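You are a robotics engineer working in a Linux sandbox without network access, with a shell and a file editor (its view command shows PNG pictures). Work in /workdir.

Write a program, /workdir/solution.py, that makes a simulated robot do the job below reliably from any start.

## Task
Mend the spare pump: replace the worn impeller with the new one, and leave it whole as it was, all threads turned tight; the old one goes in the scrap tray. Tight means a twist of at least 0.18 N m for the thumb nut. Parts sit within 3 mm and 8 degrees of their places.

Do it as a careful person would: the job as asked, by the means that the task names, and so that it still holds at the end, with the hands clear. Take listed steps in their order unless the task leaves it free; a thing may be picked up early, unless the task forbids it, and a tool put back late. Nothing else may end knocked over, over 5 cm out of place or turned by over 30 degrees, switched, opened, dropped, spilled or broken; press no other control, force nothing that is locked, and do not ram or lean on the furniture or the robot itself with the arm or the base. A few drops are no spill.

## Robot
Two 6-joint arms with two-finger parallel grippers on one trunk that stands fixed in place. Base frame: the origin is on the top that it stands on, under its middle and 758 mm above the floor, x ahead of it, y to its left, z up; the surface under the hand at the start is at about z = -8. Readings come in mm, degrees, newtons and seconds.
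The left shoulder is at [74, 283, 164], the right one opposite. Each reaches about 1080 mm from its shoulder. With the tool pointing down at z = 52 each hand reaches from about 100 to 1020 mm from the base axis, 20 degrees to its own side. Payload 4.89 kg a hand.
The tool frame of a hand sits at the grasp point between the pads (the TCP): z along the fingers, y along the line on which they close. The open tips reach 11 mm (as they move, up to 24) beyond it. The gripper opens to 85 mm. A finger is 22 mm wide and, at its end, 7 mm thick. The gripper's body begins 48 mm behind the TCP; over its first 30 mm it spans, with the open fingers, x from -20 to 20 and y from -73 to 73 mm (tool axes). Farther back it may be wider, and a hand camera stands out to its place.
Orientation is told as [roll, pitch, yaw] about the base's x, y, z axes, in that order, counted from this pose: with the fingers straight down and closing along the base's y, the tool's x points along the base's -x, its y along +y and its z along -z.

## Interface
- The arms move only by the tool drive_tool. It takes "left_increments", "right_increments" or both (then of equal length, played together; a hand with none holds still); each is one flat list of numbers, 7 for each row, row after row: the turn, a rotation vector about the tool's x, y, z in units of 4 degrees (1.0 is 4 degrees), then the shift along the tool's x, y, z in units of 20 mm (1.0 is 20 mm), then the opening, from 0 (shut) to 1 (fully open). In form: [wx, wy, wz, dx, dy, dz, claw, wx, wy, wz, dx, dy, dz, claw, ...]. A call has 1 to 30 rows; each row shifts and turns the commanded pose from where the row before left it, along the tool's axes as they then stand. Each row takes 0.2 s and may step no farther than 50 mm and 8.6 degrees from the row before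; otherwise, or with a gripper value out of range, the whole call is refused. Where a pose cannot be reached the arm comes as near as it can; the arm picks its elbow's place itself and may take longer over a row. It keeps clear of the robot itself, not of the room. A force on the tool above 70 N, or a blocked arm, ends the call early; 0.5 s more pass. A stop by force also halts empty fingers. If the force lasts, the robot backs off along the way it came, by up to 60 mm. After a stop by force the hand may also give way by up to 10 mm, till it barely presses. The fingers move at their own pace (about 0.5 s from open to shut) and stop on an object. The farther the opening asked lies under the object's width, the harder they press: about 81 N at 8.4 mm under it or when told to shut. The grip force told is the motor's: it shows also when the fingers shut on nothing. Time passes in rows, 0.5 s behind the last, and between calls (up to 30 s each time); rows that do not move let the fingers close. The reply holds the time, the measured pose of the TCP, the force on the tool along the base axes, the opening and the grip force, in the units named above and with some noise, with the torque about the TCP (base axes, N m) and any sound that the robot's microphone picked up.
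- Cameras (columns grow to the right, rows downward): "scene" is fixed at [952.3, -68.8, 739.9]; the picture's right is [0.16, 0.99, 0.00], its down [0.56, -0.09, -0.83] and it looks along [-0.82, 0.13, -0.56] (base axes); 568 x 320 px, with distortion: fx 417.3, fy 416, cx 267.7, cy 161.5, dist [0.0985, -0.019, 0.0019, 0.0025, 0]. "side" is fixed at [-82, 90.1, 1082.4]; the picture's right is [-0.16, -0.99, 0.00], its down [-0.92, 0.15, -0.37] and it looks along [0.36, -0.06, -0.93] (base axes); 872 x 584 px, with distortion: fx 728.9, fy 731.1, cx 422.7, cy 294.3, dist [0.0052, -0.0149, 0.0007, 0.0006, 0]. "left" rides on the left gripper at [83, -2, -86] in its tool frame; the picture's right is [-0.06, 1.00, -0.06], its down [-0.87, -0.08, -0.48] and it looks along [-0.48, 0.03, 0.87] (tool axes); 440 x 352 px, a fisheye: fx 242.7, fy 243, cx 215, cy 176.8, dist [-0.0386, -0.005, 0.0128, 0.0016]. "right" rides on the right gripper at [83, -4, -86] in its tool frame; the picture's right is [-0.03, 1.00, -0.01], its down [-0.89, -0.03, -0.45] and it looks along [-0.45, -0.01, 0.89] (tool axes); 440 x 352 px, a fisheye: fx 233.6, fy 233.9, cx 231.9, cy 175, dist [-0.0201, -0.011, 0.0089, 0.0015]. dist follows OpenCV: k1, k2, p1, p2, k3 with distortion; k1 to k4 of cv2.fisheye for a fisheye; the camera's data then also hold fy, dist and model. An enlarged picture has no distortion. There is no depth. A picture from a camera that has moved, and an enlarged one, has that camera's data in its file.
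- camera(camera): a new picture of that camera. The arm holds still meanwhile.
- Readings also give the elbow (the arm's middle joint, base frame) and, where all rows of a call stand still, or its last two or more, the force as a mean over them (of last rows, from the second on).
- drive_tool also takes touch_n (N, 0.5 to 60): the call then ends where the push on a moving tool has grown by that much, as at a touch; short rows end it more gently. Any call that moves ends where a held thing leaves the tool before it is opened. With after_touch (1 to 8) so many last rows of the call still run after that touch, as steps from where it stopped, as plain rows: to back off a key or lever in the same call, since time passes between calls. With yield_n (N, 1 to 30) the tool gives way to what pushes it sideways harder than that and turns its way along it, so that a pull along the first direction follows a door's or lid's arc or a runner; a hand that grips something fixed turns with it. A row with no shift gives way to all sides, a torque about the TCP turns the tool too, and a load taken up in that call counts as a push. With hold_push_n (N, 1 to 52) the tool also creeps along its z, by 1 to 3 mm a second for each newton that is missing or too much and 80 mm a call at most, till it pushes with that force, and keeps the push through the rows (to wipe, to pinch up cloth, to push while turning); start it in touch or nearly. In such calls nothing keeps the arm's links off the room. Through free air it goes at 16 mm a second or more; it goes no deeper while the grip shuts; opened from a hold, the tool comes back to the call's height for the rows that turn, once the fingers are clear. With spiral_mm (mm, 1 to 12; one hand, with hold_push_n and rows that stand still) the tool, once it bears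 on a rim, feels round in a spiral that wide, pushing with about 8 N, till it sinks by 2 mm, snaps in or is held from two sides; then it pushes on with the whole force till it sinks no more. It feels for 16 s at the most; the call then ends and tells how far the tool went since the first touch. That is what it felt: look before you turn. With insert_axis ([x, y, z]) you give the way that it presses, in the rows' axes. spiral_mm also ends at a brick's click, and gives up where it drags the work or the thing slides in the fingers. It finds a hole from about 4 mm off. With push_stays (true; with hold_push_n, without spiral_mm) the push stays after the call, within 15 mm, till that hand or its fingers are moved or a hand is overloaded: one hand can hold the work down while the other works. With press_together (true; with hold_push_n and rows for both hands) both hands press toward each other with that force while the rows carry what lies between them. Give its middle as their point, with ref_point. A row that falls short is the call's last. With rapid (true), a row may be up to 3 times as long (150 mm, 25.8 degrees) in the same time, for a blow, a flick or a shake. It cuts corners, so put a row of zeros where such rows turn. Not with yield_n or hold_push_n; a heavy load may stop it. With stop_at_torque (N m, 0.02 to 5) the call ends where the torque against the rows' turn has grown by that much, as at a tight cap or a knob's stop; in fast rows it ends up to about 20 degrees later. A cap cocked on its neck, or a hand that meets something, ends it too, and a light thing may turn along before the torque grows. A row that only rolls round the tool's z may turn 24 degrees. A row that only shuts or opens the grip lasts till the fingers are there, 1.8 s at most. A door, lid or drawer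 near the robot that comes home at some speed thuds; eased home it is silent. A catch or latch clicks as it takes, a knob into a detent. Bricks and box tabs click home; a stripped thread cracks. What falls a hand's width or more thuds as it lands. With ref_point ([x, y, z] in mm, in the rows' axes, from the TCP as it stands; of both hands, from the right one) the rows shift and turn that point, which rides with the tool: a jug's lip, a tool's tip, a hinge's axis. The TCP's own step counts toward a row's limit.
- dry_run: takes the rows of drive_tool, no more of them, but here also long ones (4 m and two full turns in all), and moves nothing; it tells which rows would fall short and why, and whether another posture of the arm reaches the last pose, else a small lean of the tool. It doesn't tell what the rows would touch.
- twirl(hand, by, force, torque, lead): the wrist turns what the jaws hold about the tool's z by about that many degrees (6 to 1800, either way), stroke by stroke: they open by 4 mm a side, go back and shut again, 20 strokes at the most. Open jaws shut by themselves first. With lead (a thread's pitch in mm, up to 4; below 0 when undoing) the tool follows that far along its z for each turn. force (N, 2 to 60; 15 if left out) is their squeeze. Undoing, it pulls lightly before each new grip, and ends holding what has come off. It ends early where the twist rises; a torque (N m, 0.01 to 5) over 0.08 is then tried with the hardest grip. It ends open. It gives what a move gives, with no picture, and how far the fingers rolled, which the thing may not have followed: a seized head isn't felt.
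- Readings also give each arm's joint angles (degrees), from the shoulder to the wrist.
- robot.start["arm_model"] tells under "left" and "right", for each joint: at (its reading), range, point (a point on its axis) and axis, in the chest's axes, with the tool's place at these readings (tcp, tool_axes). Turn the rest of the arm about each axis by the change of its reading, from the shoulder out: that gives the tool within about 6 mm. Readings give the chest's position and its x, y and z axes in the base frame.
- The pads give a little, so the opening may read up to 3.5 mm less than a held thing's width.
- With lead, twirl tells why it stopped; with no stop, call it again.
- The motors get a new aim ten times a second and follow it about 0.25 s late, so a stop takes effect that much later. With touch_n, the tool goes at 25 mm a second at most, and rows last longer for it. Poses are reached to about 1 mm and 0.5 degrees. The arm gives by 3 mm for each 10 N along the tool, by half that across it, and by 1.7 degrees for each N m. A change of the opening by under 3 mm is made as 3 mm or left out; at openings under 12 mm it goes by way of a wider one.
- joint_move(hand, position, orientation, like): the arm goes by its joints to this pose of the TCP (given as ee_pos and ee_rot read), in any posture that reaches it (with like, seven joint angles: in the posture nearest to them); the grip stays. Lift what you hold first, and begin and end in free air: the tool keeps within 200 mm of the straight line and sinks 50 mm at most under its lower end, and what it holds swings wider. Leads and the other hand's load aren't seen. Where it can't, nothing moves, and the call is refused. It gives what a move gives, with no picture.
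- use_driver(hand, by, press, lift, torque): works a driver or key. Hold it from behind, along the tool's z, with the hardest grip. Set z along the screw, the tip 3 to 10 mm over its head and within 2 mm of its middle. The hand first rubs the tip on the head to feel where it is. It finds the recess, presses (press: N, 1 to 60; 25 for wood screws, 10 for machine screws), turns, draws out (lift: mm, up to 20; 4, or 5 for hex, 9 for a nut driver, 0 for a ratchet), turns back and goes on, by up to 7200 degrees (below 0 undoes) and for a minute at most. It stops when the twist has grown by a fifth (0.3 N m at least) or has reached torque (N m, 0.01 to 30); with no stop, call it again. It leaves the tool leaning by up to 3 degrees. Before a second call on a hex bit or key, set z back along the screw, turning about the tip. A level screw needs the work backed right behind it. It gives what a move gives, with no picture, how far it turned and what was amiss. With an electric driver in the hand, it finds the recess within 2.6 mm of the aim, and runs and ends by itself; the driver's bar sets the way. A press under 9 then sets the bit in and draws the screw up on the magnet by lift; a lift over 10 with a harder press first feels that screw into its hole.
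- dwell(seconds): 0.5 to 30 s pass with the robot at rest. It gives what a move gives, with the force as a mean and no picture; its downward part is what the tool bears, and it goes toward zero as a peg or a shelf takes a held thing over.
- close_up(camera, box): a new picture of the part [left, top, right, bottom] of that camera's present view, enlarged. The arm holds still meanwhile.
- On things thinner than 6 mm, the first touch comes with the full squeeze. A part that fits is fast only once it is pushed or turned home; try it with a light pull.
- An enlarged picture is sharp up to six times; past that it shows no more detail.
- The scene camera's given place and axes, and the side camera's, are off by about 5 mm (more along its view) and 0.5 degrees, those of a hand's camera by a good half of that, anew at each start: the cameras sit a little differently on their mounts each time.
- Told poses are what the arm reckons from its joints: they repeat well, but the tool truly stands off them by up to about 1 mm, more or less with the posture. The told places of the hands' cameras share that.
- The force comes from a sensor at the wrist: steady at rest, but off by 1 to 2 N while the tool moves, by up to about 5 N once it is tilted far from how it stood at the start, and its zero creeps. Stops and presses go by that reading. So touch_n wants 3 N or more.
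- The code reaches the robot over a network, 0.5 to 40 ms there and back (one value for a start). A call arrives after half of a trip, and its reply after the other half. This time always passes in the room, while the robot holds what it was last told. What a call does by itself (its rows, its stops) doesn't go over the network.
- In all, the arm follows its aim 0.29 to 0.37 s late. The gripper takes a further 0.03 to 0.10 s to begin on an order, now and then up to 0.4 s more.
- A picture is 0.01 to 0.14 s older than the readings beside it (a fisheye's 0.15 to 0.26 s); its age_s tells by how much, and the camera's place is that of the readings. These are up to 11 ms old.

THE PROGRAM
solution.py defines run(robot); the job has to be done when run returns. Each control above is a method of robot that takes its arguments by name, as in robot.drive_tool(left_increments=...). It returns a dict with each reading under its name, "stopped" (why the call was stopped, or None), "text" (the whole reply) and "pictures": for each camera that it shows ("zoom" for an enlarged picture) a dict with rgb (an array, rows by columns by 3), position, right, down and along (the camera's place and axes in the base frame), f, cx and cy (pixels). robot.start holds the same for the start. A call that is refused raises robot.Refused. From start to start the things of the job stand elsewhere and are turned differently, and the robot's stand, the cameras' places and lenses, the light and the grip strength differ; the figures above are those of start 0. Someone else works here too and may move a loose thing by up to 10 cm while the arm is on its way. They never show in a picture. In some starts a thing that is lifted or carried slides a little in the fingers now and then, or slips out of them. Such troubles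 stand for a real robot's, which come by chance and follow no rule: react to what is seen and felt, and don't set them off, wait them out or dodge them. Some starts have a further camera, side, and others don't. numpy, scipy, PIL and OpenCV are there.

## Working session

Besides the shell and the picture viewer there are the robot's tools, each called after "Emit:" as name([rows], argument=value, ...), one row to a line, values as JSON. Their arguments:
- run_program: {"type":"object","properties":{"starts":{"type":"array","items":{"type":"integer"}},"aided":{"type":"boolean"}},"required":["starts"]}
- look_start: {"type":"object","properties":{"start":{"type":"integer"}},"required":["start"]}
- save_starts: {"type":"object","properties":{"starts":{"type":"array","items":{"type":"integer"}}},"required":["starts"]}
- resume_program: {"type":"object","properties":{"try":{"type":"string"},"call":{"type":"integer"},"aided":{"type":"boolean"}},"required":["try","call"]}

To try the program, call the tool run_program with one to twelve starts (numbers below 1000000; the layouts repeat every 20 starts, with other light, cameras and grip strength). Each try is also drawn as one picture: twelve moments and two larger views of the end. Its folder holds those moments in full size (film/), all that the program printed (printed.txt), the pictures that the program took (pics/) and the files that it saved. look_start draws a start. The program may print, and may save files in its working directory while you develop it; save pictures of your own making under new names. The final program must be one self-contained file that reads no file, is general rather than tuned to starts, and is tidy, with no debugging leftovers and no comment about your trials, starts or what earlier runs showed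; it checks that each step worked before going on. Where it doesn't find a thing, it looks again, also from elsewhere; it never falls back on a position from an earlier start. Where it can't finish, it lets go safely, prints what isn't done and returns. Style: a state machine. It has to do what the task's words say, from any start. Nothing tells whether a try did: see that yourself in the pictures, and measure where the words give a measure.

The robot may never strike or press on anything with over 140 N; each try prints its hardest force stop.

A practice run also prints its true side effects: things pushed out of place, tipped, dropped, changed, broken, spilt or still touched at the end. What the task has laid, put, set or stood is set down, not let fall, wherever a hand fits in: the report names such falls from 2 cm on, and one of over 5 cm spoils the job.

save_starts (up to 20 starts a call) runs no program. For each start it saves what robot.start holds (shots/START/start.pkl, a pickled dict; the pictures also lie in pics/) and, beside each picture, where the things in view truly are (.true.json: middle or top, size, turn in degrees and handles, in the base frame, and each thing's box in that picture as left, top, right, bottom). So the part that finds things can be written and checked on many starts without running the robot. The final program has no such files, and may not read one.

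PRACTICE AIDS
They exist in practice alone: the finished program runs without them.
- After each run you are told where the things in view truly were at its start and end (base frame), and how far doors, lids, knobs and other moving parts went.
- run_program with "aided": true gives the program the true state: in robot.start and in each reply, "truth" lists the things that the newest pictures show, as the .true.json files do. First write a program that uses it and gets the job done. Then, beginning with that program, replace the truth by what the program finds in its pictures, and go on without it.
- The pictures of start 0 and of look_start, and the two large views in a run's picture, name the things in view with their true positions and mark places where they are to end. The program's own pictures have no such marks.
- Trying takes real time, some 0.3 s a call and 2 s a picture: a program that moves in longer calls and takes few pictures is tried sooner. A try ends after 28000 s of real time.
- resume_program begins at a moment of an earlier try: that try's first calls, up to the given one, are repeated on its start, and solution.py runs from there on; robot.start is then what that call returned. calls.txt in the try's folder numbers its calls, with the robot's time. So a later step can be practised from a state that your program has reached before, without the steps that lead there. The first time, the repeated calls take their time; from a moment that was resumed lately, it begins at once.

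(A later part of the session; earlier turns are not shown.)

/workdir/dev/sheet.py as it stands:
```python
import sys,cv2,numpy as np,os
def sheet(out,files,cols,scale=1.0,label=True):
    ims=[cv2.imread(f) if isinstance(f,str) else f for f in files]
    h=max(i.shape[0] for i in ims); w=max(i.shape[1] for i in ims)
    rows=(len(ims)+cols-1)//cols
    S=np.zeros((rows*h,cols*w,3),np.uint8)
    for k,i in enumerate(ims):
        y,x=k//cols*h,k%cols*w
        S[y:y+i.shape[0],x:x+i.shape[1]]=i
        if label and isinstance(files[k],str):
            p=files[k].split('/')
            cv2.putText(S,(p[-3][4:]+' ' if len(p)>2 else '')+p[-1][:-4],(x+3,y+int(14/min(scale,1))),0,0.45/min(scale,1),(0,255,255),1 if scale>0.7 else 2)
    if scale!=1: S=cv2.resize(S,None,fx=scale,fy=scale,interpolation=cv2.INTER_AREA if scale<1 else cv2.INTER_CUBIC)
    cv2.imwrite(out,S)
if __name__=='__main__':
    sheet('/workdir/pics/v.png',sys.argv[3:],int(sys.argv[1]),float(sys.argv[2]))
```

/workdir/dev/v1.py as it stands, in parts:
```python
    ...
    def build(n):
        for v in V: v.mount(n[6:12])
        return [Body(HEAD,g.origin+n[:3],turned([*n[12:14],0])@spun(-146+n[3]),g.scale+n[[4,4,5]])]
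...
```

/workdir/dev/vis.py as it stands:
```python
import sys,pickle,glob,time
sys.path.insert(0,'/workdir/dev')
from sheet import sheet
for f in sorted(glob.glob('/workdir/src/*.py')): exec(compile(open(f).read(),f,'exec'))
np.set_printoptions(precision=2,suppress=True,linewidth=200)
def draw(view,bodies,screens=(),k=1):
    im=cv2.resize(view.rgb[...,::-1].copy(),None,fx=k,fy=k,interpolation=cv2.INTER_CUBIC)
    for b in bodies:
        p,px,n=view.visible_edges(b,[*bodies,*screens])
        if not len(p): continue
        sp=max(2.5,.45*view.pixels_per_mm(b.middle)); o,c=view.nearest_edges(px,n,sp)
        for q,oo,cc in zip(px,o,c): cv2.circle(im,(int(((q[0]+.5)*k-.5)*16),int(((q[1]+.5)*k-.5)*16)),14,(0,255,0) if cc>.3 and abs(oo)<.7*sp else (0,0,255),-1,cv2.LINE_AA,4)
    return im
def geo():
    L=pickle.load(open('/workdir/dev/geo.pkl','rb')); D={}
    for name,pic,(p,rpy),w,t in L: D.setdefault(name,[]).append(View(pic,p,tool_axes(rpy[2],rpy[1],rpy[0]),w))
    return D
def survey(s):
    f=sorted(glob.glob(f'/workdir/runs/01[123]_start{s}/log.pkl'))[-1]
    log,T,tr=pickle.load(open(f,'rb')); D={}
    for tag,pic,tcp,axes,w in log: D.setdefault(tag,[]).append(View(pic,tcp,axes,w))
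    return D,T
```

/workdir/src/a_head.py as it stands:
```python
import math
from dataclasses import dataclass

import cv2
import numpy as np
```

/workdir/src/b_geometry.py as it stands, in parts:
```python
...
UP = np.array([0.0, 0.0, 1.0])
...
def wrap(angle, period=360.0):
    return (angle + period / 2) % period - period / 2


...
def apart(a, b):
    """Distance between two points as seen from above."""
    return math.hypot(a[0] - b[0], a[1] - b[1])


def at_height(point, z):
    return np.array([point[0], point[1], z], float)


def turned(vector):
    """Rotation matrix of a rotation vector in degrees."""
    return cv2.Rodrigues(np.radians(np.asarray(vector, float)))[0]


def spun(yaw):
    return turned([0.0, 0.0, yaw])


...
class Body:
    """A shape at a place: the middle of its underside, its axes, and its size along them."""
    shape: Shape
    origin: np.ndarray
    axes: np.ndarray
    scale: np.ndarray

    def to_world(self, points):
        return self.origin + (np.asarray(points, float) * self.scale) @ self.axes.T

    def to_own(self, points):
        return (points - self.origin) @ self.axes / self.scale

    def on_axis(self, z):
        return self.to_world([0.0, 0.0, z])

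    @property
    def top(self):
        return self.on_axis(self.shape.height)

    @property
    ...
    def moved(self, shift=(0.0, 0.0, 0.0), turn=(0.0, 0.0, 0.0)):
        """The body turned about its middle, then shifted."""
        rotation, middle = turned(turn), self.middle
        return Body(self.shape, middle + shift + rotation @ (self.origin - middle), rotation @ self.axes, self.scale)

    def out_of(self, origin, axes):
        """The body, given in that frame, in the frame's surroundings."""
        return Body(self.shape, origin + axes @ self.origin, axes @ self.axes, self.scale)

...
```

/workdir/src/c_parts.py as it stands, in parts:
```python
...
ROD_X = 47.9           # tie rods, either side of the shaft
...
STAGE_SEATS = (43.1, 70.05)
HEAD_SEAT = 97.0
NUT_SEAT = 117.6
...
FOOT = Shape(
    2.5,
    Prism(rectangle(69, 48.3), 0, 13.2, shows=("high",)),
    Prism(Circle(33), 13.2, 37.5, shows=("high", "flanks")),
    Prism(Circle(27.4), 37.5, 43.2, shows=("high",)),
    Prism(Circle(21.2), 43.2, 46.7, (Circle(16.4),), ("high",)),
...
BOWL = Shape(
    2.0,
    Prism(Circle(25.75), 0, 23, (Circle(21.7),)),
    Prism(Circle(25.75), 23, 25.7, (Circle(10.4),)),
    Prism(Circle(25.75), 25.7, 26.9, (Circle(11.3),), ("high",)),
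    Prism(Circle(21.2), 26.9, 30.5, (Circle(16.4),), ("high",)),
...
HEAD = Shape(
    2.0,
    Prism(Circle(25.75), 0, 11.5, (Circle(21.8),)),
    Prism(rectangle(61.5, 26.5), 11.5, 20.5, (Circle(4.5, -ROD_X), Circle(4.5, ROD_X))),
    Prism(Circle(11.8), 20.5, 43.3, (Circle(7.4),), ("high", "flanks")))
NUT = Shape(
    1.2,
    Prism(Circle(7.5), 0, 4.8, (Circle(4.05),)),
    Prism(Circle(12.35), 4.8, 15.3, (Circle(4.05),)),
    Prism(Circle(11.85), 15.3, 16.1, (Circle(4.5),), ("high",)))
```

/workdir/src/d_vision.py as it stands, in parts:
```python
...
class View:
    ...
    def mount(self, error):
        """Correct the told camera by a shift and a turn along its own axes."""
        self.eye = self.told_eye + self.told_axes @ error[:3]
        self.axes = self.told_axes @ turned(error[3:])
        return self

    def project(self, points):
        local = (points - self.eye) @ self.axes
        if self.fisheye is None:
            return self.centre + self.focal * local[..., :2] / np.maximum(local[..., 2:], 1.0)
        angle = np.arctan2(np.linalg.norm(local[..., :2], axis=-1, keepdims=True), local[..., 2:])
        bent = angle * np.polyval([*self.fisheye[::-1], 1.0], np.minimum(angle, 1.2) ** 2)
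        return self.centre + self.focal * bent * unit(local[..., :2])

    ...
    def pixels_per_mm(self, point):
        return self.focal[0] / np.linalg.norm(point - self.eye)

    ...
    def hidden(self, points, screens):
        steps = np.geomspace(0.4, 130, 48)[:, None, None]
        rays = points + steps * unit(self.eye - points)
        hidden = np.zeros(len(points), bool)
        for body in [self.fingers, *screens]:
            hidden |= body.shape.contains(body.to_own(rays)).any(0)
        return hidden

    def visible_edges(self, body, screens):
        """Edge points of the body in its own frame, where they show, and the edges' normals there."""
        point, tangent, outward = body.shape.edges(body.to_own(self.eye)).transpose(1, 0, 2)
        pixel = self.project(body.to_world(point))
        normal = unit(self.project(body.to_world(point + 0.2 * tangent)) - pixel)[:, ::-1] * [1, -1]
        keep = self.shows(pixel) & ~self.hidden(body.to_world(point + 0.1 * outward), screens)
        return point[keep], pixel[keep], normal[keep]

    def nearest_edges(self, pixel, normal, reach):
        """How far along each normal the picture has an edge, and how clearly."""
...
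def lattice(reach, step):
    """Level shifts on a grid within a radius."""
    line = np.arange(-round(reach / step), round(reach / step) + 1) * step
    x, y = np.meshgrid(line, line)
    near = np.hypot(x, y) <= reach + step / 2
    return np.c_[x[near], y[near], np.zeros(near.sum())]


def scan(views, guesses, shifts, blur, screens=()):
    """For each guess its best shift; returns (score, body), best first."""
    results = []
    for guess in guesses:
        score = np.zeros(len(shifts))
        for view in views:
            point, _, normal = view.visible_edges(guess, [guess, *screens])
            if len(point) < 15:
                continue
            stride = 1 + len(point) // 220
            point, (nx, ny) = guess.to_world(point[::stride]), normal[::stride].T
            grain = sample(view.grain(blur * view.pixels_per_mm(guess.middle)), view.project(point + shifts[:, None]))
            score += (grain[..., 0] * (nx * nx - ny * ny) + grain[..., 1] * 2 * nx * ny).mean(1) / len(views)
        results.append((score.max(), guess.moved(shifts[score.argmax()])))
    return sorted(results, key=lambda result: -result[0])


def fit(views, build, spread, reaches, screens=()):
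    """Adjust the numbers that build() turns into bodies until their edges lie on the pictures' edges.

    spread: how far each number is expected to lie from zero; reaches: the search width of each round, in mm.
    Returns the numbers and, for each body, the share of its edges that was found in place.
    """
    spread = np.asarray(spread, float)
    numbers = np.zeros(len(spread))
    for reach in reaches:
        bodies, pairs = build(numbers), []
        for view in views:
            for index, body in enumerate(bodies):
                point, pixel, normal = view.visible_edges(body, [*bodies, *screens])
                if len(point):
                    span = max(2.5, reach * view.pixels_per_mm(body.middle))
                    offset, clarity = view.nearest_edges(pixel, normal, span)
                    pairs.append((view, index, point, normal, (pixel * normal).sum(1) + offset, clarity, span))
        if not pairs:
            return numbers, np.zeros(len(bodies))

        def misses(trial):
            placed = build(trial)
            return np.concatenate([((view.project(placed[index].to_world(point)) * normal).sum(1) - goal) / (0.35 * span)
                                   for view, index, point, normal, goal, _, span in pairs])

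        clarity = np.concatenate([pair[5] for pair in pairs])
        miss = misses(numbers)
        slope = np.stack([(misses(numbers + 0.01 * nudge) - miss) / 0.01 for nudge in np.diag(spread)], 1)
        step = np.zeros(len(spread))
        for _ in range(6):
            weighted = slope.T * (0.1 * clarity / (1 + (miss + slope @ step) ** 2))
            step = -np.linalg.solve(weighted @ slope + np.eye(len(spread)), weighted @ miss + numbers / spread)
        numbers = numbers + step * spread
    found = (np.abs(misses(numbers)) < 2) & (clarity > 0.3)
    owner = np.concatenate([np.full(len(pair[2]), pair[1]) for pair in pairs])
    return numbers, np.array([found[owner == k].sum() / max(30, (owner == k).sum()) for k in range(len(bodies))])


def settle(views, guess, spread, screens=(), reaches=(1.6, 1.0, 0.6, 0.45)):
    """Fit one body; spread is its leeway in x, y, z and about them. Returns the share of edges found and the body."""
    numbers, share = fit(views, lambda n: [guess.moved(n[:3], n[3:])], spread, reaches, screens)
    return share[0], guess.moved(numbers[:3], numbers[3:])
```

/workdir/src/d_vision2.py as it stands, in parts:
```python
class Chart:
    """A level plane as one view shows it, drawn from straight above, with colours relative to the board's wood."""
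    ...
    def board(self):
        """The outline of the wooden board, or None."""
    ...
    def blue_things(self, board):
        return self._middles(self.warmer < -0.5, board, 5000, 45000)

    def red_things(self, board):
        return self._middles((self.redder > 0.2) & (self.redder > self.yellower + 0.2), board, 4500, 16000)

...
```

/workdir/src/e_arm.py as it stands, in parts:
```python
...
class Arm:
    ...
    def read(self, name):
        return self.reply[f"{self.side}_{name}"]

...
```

View /workdir/pics/v.png

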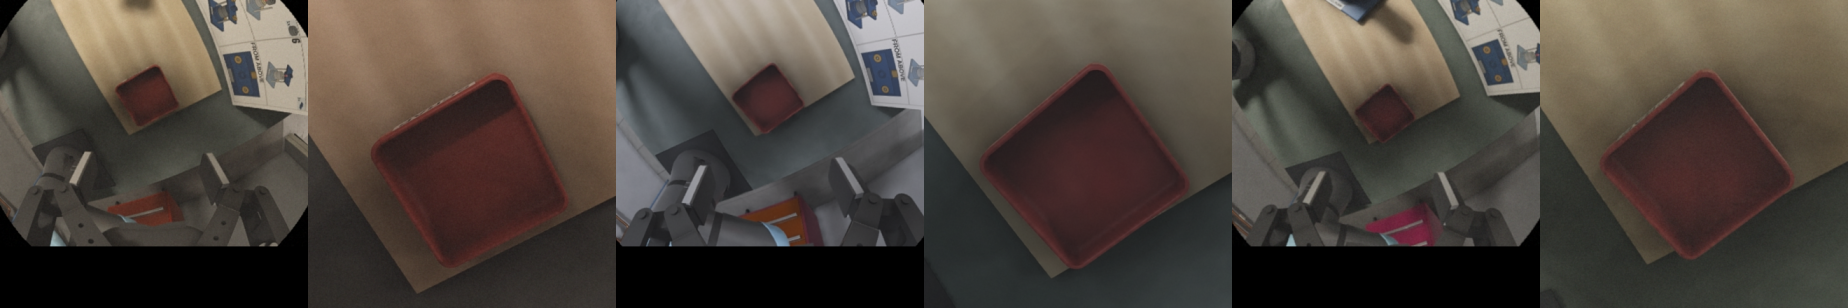

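```bash
cd /workdir && python3 - <<'E'
import re
s=open('src/d_vision2.py').read().replace("self.redder > 0.2)","self.redder > 0.12)"); open('src/d_vision2.py','w').write(s)
s=open('src/a_head.py').read().replace("import dataclass","import dataclass, replace"); open('src/a_head.py','w').write(s)
s=open('src/b_geometry.py').read()
s=s.replace('''    scale: np.ndarray

    def to_world''','''    scale: np.ndarray
    riders: tuple = ()  # bodies that go with it, given from its origin along its axes

    @property
    def whole(self):
        return [self, *(rider.out_of(self.origin, self.axes) for rider in self.riders)]

    def to_world''')
s=s.replace("return Body(self.shape, middle + shift + rotation @ (self.origin - middle), rotation @ self.axes, self.scale)","return replace(self, origin=middle + shift + rotation @ (self.origin - middle), axes=rotation @ self.axes)")
s=s.replace("return Body(self.shape, origin + axes @ self.origin, axes @ self.axes, self.scale)","return replace(self, origin=origin + axes @ self.origin, axes=axes @ self.axes)")
open('src/b_geometry.py','w').write(s)
s=open('src/d_vision.py').read()
s=s.replace('''            point, _, normal = view.visible_edges(guess, [guess, *screens])
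            if len(point) < 15:
                continue
            stride = 1 + len(point) // 220
            point, (nx, ny) = guess.to_world(point[::stride]), normal[::stride].T
''','''            edges = [(body, *view.visible_edges(body, [*guess.whole, *screens])) for body in guess.whole]
            edges = np.vstack([np.c_[body.to_world(point), normal] for body, point, _, normal in edges])
            if len(edges) < 15:
                continue
            edges = edges[::1 + len(edges) // 220]
            point, (nx, ny) = edges[:, :3], edges[:, 3:].T
''')
s=s.replace('''    numbers, share = fit(views, lambda n: [guess.moved(n[:3], n[3:])], spread, reaches, screens)
    return share[0], guess.moved(numbers[:3], numbers[3:])''','''    numbers, shares = fit(views, lambda n: guess.moved(n[:3], n[3:]).whole, spread, reaches, screens)
    return shares[-1], guess.moved(numbers[:3], numbers[3:])''')
s=s.replace('''    return numbers, np.array([found[owner == k].sum() / max(30, (owner == k).sum()) for k in range(len(bodies))])''','''    groups = [found[owner == k] for k in range(len(bodies))] + [found]
    return numbers, np.array([group.sum() / max(30, len(group)) for group in groups])''')
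s=s.replace("return numbers, np.zeros(len(bodies))","return numbers, np.zeros(len(bodies) + 1)")
s=s.replace("Returns the numbers and, for each body, the share of its edges that was found in place.","Returns the numbers, and the share of the edges that was found in place for each body and last for all.")
open('src/d_vision.py','w').write(s)
E
cat > dev/s6.py <<'E'
exec(open('/workdir/dev/vis.py').read())
def pump(origin,yaw,wide,tall,slack=(0,0)):
    S=np.array([wide,wide,tall]); I=np.eye(3)
    r=[Body(BOWL,z*UP*S,I,S) for z in STAGE_SEATS]+[Body(HEAD,HEAD_SEAT*UP*S,I,S)]+[Body(NUT,np.array([x,0,NUT_SEAT+k])*S,I,S) for x,k in zip((-ROD_X,ROD_X),slack)]
    return Body(FOOT,np.array(origin,float),spun(yaw),S,tuple(r))
if __name__=='__main__':
  ims=[];R={}
  for s in range(20):
    D,T=survey(s); v=D['survey'][0]; t=time.time(); F=T['spare pump foot']
    b=Chart(v,3).board(); p=Chart(v,65).blue_things(b)[0]
    r=scan(D['above'],[pump(at_height(p,3),y,1,1) for y in range(0,180,6)],lattice(30,3),2.5)
    sc,g=r[0]; second=max(x[0] for x in r if abs(wrap(x[1].yaw-g.yaw,180))>20)
    B=lambda n:pump(g.origin+[n[0],n[1],0],g.yaw+n[2],1+n[3],1+n[4])
    n,sh=fit(D['above'],lambda n:B(n).whole,[4,4,4,.05,.05],(6,4,2.5,1.6,1)); g=B(n); t1=time.time()-t
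    z0=F['foot_top_z'][0]; tall=(T['pump head']['foot_top_z'][1]-z0)/(HEAD_SEAT+HEAD.height)
    V=D['above']+D['ring']
    def B2(n):
        for v in V: v.mount(n[7:13])
        return pump(at_height(g.origin,z0)+[n[0],n[1],0],g.yaw+n[2],g.scale[0]+n[3],tall+n[4],1+n[5:7])
    n,sh2=fit(V,lambda n:B2(n).whole,[3,3,2,.04,.003,1.5,1.5,2,2,3,.4,.4,.4],(6,4,2.5,1.6,1,.6,.45)); f=B2(n)
    R[s]=(f.origin,f.yaw,f.scale,1+n[5:7],n[7:13])
    print(s,f'{sc:.2f} {second:.2f} {sh[-1]:.2f} {apart(g.origin,F["centre"]):.1f} |',sh2,(f.origin-T['pump head']['centre'])[:2],f"{wrap(f.yaw-F['yaw'],180):.1f} {f.scale[0]*123-T['pump head']['size'][0]:.1f}",1+n[5:7],n[7:13],f'{t1:.1f} {time.time()-t:.1f}')
    if s in(1,8,16): ims+=[draw(v,f.whole) for v in V]
  pickle.dump(R,open('dev/pumps.pkl','wb'))
  sheet('pics/v.png',ims,4,1)
E
python3 dev/s6.py
```

```text
0 0.24 0.12 0.81 1.9 | [0.74 0.63 0.48 0.93 0.84 0.87 0.84] [-0.29  0.15] -0.1 0.2 [0.9  2.83] [-0.3   0.16 -3.72  0.16  0.25  0.01] 1.9 3.4
1 0.17 0.11 0.39 7.4 | [0.77 0.7  0.65 0.71 0.77 0.47 0.68] [ 0.2  -0.28] -0.2 -0.7 [-0.56  1.73] [-1.6  -0.54  4.4   0.21 -0.19  0.03] 1.9 3.3
2 0.23 0.12 0.83 2.5 | [0.77 0.7  0.48 0.91 0.87 0.85 0.84] [-0.38 -0.03] -0.1 -1.1 [2.13 2.65] [-2.79 -0.5  -4.28 -0.42 -0.14  0.37] 1.9 3.4
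3 0.15 0.10 0.43 1.4 | [0.79 0.69 0.54 0.83 0.87 0.86 0.83] [0.36 0.73] 0.1 0.1 [-0.4   1.69] [-2.63  1.38 -0.46 -0.33  0.23  0.51] 1.9 3.3
4 0.23 0.12 0.86 1.7 | [0.77 0.72 0.57 0.94 0.88 0.84 0.86] [-0.33  0.54] 0.1 -0.5 [-0.13  1.47] [ 1.93 -2.03  2.1  -0.21  0.05 -0.1 ] 1.8 3.3
5 0.25 0.12 0.81 1.3 | [0.79 0.77 0.61 0.83 0.86 0.83 0.82] [-0.49  0.69] -0.4 0.1 [-0.57  1.77] [-0.41  0.38  1.51 -0.   -0.07  0.01] 1.9 3.3
6 0.20 0.12 0.84 3.5 | [0.76 0.7  0.49 0.91 0.87 0.83 0.84] [ 0.04 -0.03] 0.5 -1.1 [-0.09  1.24] [-2.19  1.17 -0.46 -0.36 -0.27 -0.1 ] 1.9 3.2
7 0.23 0.11 0.84 2.0 | [0.78 0.79 0.62 0.9  0.85 0.84 0.84] [ 0.31 -0.1 ] 0.5 -0.0 [-0.28  1.4 ] [-2.03  0.7  -2.61 -0.31  0.1  -0.32] 1.8 3.3
8 0.21 0.10 0.85 2.5 | [0.79 0.66 0.48 0.9  0.86 0.83 0.84] [-0.11 -0.2 ] 0.3 -0.6 [0.49 0.6 ] [-2.86  0.28 -3.6   0.23  0.02  0.01] 1.8 3.2
9 0.22 0.12 0.84 6.6 | [0.56 0.48 0.48 0.62 0.47 0.49 0.54] [ 2.89 -3.7 ] 0.3 0.1 [0.43 0.63] [ 0.43  2.15 -6.62  0.1  -0.12 -0.21] 1.8 3.2
10 0.21 0.12 0.80 2.7 | [0.74 0.69 0.51 0.94 0.83 0.84 0.84] [ 0.48 -0.31] -0.0 -0.3 [1.77 1.42] [-2.54  0.54 -4.39  0.06  0.02  0.09] 1.8 3.2
11 0.28 0.13 0.82 2.2 | [0.76 0.62 0.49 0.93 0.84 0.8  0.83] [-0.02  0.26] -0.2 -0.6 [2.71 1.6 ] [-1.91 -0.07  3.07 -0.01  0.1  -0.03] 1.8 3.1
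12 0.19 0.11 0.80 3.6 | [0.75 0.76 0.65 0.94 0.84 0.81 0.83] [-0.29 -0.16] 0.1 0.1 [1.76 0.62] [ 0.1  -2.1  -2.48  0.1   0.08  0.17] 1.8 3.2
13 0.26 0.13 0.89 4.2 | [0.82 0.75 0.58 0.93 0.86 0.83 0.86] [-0.22 -0.13] -0.4 -0.2 [2.   2.15] [-4.21 -0.55 -3.31  0.22  0.26  0.09] 1.8 3.2
14 0.25 0.11 0.84 2.8 | [0.78 0.75 0.62 0.88 0.82 0.85 0.83] [-0.32  1.27] 0.3 0.1 [-0.47  1.5 ] [-1.66 -1.17  1.05  0.13 -0.3  -0.04] 1.8 3.2
15 0.25 0.12 0.85 1.6 | [0.82 0.76 0.7  0.92 0.84 0.86 0.86] [-0.1   0.15] -0.4 -0.2 [-0.36  1.27] [-1.77 -1.41  0.46  0.03  0.25 -0.24] 1.8 3.3
16 0.16 0.11 0.44 2.6 | [0.77 0.75 0.64 0.94 0.87 0.84 0.85] [-0.49 -0.58] 0.1 -0.5 [1.06 0.3 ] [-4.73  0.68  1.27 -0.26  0.31 -0.33] 1.8 3.2
17 0.12 0.09 0.64 2.0 | [0.78 0.75 0.61 0.93 0.86 0.8  0.85] [0.26 0.21] -0.0 -0.6 [2.11 1.63] [-2.25 -1.01 -0.12  0.13  0.11 -0.17] 1.9 3.2
18 0.18 0.11 0.42 6.9 | [0.59 0.55 0.49 0.52 0.49 0.54 0.53] [ 2.48 -0.99] -0.2 -0.4 [-0.3   0.77] [-0.91  1.36 -3.52  0.03 -0.15  0.06] 1.9 3.3
19 0.22 0.14 0.84 4.6 | [0.51 0.42 0.49 0.49 0.51 0.45 0.49] [ 4.57 -0.9 ] 0.4 -1.1 [0.36 0.8 ] [-2.38 -0.61  3.17  0.11  0.21 -0.2 ] 1.8 3.2
```

View /workdir/pics/v.png

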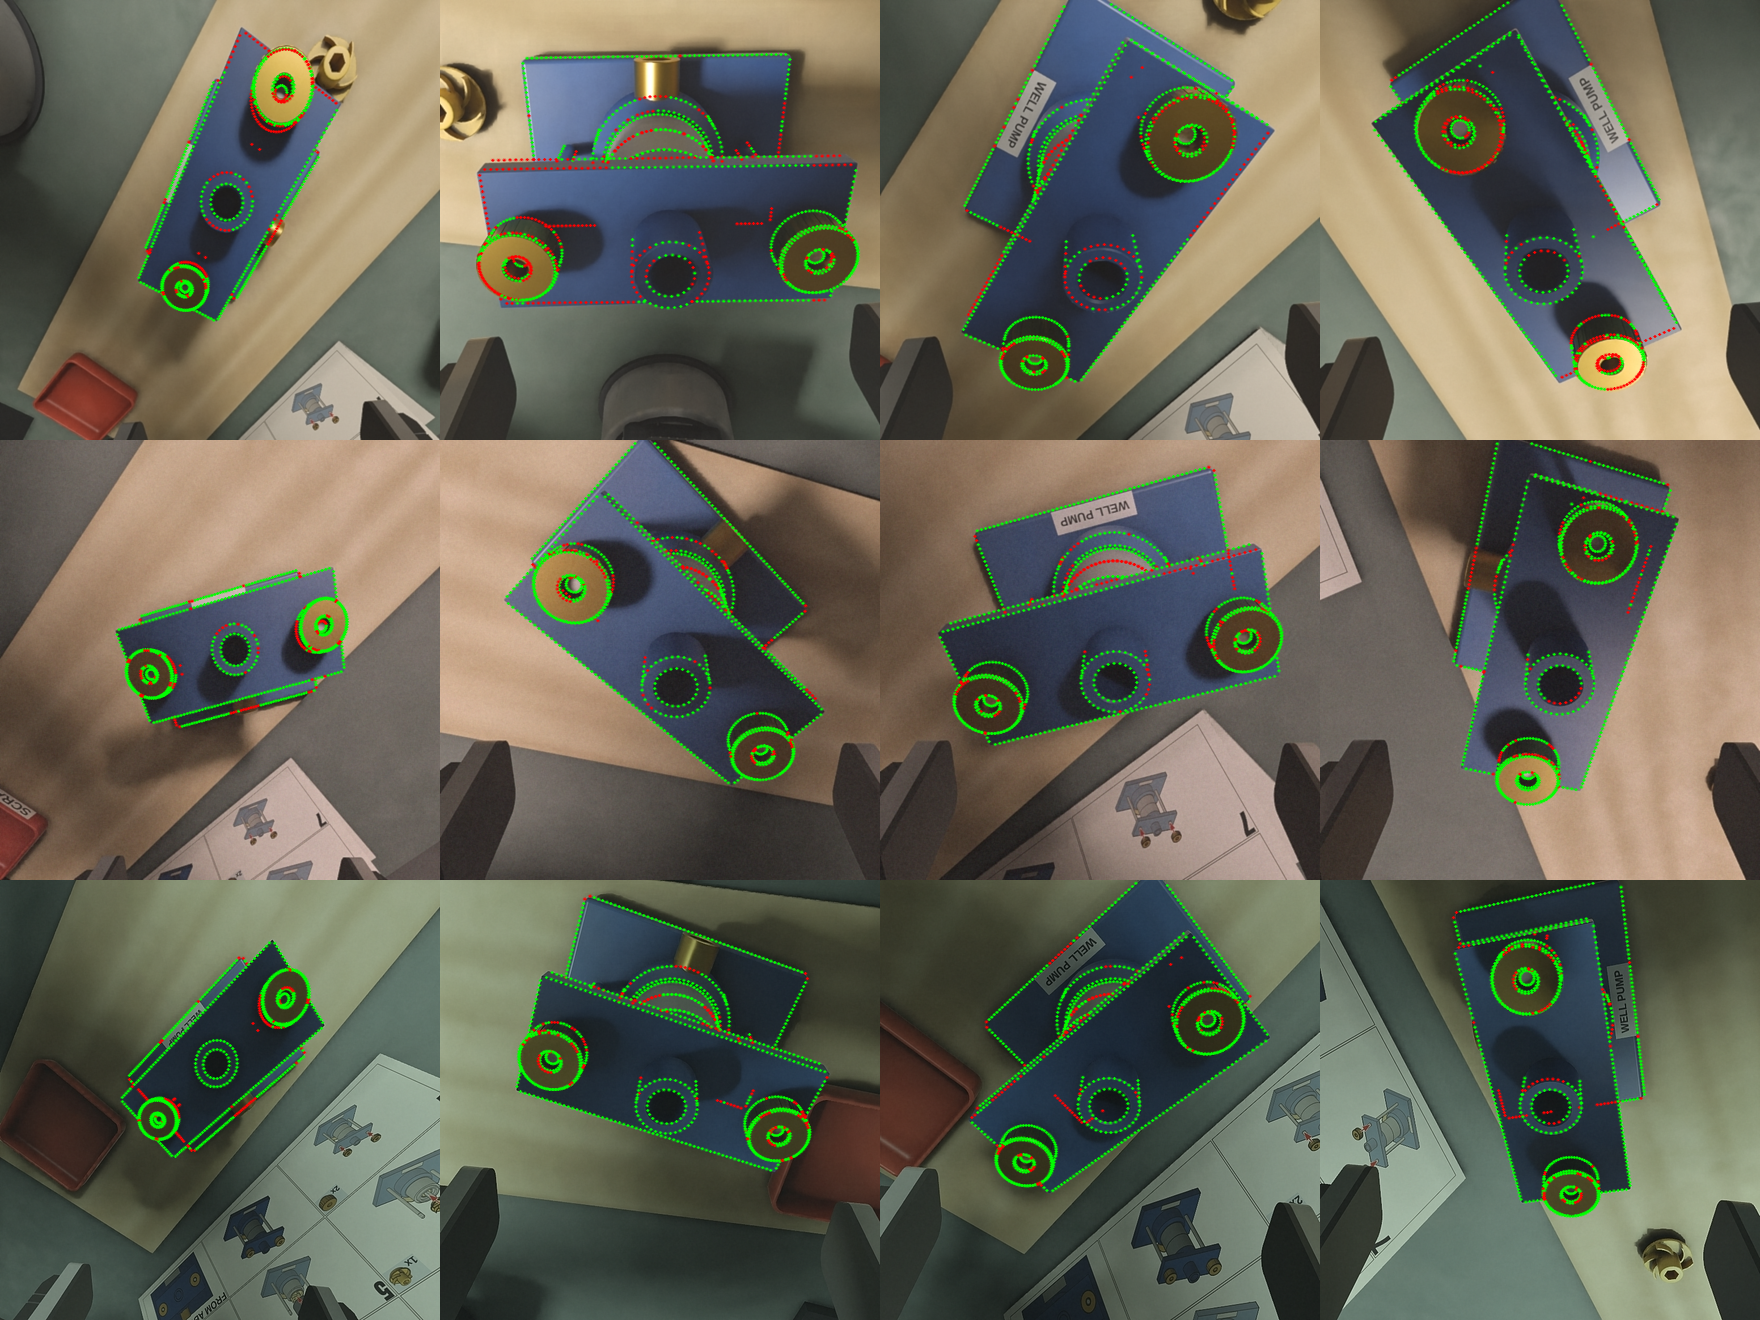

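```bash
cd /workdir && python3 - <<'E'
s=open('src/d_vision.py').read()
a=s.index('def fit('); b=s.index('def settle(')
s=s[:a]+'''def fit_round(views, build, numbers, spread, reach, screens):
    """Pair the bodies' edges with the nearest edges of the pictures and take one robust least-squares step."""
    bodies, pairs = build(numbers), []
    for view in views:
        for index, body in enumerate(bodies):
            point, pixel, normal = view.visible_edges(body, [*bodies, *screens])
            if len(point):
                span = max(2.5, reach * view.pixels_per_mm(body.middle))
                offset, clarity = view.nearest_edges(pixel, normal, span)
                pairs.append((view, index, point, normal, (pixel * normal).sum(1) + offset, clarity, span))
    if not pairs:
        return numbers, 0.0, 0.0

    def misses(trial):
        placed = build(trial)
        return np.concatenate([((view.project(placed[index].to_world(point)) * normal).sum(1) - goal) / (0.35 * span)
                               for view, index, point, normal, goal, _, span in pairs])

    clarity = np.concatenate([pair[5] for pair in pairs])
    miss = misses(numbers)
    slope = np.stack([(misses(numbers + 0.01 * nudge) - miss) / 0.01 for nudge in np.diag(spread)], 1)
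    step = np.zeros(len(spread))
    for _ in range(6):
        weighted = slope.T * (0.1 * clarity / (1 + (miss + slope @ step) ** 2))
        step = -np.linalg.solve(weighted @ slope + np.eye(len(spread)), weighted @ miss + numbers / spread)
    numbers = numbers + step * spread
    found = (np.abs(misses(numbers)) < 2) & (clarity > 0.3)
    return numbers, found.sum() / max(60, len(found)), np.percentile(np.abs(slope @ step), 95)


def fit(views, build, spread, reaches, screens=()):
    """Adjust the numbers that build() turns into bodies until their edges lie on the pictures' edges.

    spread: how far each number is expected to lie from zero; reaches: the search width of each stage, in mm.
    Returns the numbers, and the share of the edges that was found in place.
    """
    numbers, share = np.zeros(len(spread)), 0.0
    for reach in reaches:
        for _ in range(4):
            numbers, share, change = fit_round(views, build, numbers, np.asarray(spread, float), reach, screens)
            if change < 0.25:
                break
    return numbers, share


'''+s[b:]
s=s.replace("numbers, shares = fit(","numbers, share = fit(").replace("return shares[-1],","return share,").replace("np.geomspace(0.4, 130, 48)","np.linspace(0.65, 12.5, 48) ** 2").replace("steps = np.linspace(0.65, 12.5, 48) ** 2[:, None, None]","steps = np.linspace(0.65, 12.5, 48)[:, None, None] ** 2")
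open('src/d_vision.py','w').write(s)
E
cat > dev/s6.py <<'E'
exec(open('/workdir/dev/vis.py').read())
def pump(origin,yaw,wide,tall,slack=(0,0),tilt=(0,0)):
    S=np.array([wide,wide,tall]); I=np.eye(3)
    r=[Body(BOWL,z*UP*S,I,S) for z in STAGE_SEATS]+[Body(HEAD,HEAD_SEAT*UP*S,I,S)]+[Body(NUT,np.array([x,0,NUT_SEAT+k])*S,I,S) for x,k in zip((-ROD_X,ROD_X),slack)]
    return Body(FOOT,np.array(origin,float),turned([*tilt,0])@spun(yaw),S,tuple(r))
def one(s):
    D,T=survey(s); v=D['survey'][0]; t=time.time(); F=T['spare pump foot']
    b=Chart(v,3).board(); p=Chart(v,65).blue_things(b)[0]
    r=scan(D['above'],[pump(at_height(p,3),y,k,k) for y in range(0,180,6) for k in (.95,1.03)],lattice(30,3),2.5)
    sc,g=r[0]; second=max(x[0] for x in r if abs(wrap(x[1].yaw-g.yaw,180))>20); e1=apart(g.origin,F["centre"])
    t1=time.time()-t
    z0=F['foot_top_z'][0]; tall=(T['pump head']['foot_top_z'][1]-z0)/(HEAD_SEAT+HEAD.height)
    V=D['above']+D['ring']
    sc2,g=scan(V,[pump(at_height(g.origin,z0),g.yaw+y,k,tall,(1,1)) for y in (-3,0,3) for k in (.91,.95,.99,1.03,1.07)],lattice(10,1.5),2)[0]
    def B2(n):
        for v in V: v.mount(n[7:13])
        return pump(at_height(g.origin,z0)+[n[0],n[1],0],g.yaw+n[2],g.scale[0]+n[3],tall+n[4],1+n[5:7],n[13:15])
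    n,sh2=fit(V,lambda n:B2(n).whole,[3,3,2,.04,.003,1.5,1.5,2,2,3,.4,.4,.4,.2,.2],(4,2.5,1.6,1,.6)); f=B2(n)
    print(s,f'{sc:.2f} {second:.2f} {e1:.1f} {sc2:.2f} {apart(g.origin,F["centre"]):.1f} | {sh2:.2f}',(f.on_axis(120)-T['pump head']['centre'])[:2],f"{wrap(f.yaw-F['yaw'],180):.1f} {f.scale[0]*123-T['pump head']['size'][0]:.1f}",f.scale[1:],1+n[5:7],n[7:15],f'{t1:.1f} {time.time()-t:.1f}',flush=True)
    return (f.origin,f.yaw,f.scale,1+n[5:7],n[7:13],n[13:15])
if __name__=='__main__':
    from multiprocessing import Pool
    cv2.setNumThreads(1)
    R=Pool(2).map(one,range(20),1); pickle.dump(R,open('dev/pumps.pkl','wb'))
E
OMP_NUM_THREADS=1 python3 dev/s6.py
```

```text
0 0.19 0.12 2.2 0.24 1.1 | 0.85 [-0.28  0.18] -0.2 0.2 [0.99 1.06] [0.89 2.85] [-0.22  0.01 -3.85  0.1   0.22  0.05 -0.18 -0.04] 3.1 7.0
1 0.22 0.13 2.0 0.20 1.1 | 0.79 [0.09 0.02] -0.1 -0.0 [1.03 1.08] [-0.43  2.42] [-1.65 -0.87  4.16  0.12 -0.2   0.1   0.02 -0.2 ] 2.9 7.2
2 0.21 0.11 3.5 0.18 2.2 | 0.86 [-0.4  -0.04] -0.1 -1.0 [1.   1.01] [2.13 2.6 ] [-2.9  -0.56 -4.22 -0.43 -0.11  0.37  0.04 -0.17] 2.9 7.1
3 0.21 0.11 4.0 0.18 2.6 | 0.83 [0.35 0.71] 0.1 0.1 [0.96 0.96] [-0.39  1.52] [-2.5   1.45 -0.31 -0.29  0.19  0.52  0.19 -0.04] 2.9 7.3
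5 0.22 0.13 0.7 0.28 1.6 | 0.84 [-0.49  0.65] -0.4 0.1 [0.98 0.98] [-0.58  1.6 ] [-0.53  0.28  1.63 -0.02 -0.04 -0.01  0.13 -0.06] 2.9 6.8
4 0.21 0.11 3.7 0.21 0.7 | 0.87 [-0.36  0.53] 0.1 -0.5 [0.96 0.95] [-0.12  1.4 ] [ 1.84 -2.08  2.13 -0.21  0.08 -0.11  0.06 -0.09] 2.9 7.2
6 0.28 0.13 3.0 0.20 3.0 | 0.85 [ 0.02 -0.04] 0.5 -1.0 [0.98 0.95] [-0.12  1.13] [-2.46  1.17 -0.32 -0.34 -0.19 -0.09  0.09 -0.18] 2.9 7.2
7 0.26 0.11 2.3 0.20 1.4 | 0.86 [ 0.3 -0.1] 0.5 -0.0 [1.05 1.  ] [-0.31  1.32] [-2.14  0.71 -2.47 -0.29  0.13 -0.3   0.03 -0.17] 2.9 7.1
8 0.19 0.12 2.4 0.19 2.4 | 0.85 [-0.11 -0.19] 0.3 -0.6 [1.03 1.02] [0.47 0.67] [-2.86  0.25 -3.63  0.22  0.02  0.02 -0.07  0.04] 2.9 7.2
9 0.28 0.11 6.7 0.18 1.2 | 0.88 [-0.31 -0.33] 0.3 0.2 [1.04 1.03] [0.44 0.6 ] [ 0.08 -2.45 -9.08 -0.08 -0.07 -0.16 -0.03 -0.21] 2.9 7.4
10 0.23 0.11 3.6 0.20 2.2 | 0.85 [ 0.47 -0.26] -0.0 -0.2 [0.97 1.03] [1.81 1.49] [-2.54  0.55 -4.57  0.05  0.02  0.1  -0.16 -0.04] 2.8 6.9
11 0.28 0.12 1.6 0.26 1.6 | 0.84 [-0.01  0.24] -0.2 -0.7 [1.   0.97] [2.78 1.58] [-1.75 -0.    3.1   0.02  0.05 -0.03  0.13 -0.04] 2.8 6.9
12 0.23 0.10 4.8 0.18 2.7 | 0.85 [-0.31 -0.13] 0.1 0.3 [1.01 1.04] [1.72 0.66] [-0.06 -2.08 -2.58  0.11  0.13  0.2  -0.14  0.04] 2.8 7.0
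13 0.24 0.13 4.6 0.19 4.6 | 0.87 [-0.25 -0.1 ] -0.4 -0.1 [0.98 1.01] [1.96 2.14] [-4.25 -0.59 -3.36  0.22  0.27  0.09 -0.09 -0.14] 2.7 7.6
14 0.24 0.12 3.3 0.19 1.9 | 0.84 [-0.31  1.25] 0.4 0.1 [1.   0.98] [-0.42  1.38] [-1.85 -1.06  1.13  0.16 -0.23 -0.04  0.14 -0.02] 2.8 6.8
15 0.23 0.12 2.1 0.25 0.9 | 0.86 [-0.1   0.14] -0.5 -0.3 [1.01 1.03] [-0.32  1.19] [-1.64 -1.33  0.59  0.07  0.2  -0.23  0.13 -0.03] 2.8 6.9
16 0.23 0.11 3.8 0.18 3.8 | 0.88 [-0.5  -0.54] 0.1 -0.5 [0.96 0.95] [1.   0.36] [-4.81  0.53  1.14 -0.3   0.33 -0.3  -0.15 -0.07] 2.7 6.8
17 0.23 0.10 2.6 0.20 1.2 | 0.86 [0.26 0.2 ] -0.0 -0.6 [0.93 0.9 ] [2.14 1.62] [-2.26 -0.98 -0.11  0.13  0.11 -0.17  0.05  0.  ] 2.8 6.8
18 0.22 0.14 3.7 0.17 0.5 | 0.83 [0.11 0.66] -0.0 -0.3 [1.02 1.1 ] [-0.28  1.27] [-2.05 -1.04 -5.12  0.04  0.1   0.15  0.1  -0.14] 2.7 7.0
19 0.27 0.14 3.5 0.20 4.9 | 0.50 [ 4.5  -0.85] 0.4 -1.2 [0.98 0.93] [0.45 0.61] [-1.98 -0.44  3.31  0.18  0.08 -0.24 -0.03  0.17] 2.8 7.9
```

```bash
cd /workdir && cat > dev/s7.py <<'E'
__name__='x'
exec(open('/workdir/dev/s6.py').read())
R=pickle.load(open('dev/pumps.pkl','rb')); ims=[]
for s in (19,):
    D,T=survey(s); o,y,S,sl,m,ti=R[s]
    for v in D['above']+D['ring']: ims.append(draw(v.mount(m),pump(o,y,S[0],S[2],sl,ti).whole))
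sheet('pics/v.png',ims,4,1)
E
python3 dev/s7.py
```

```text
(no output)
```

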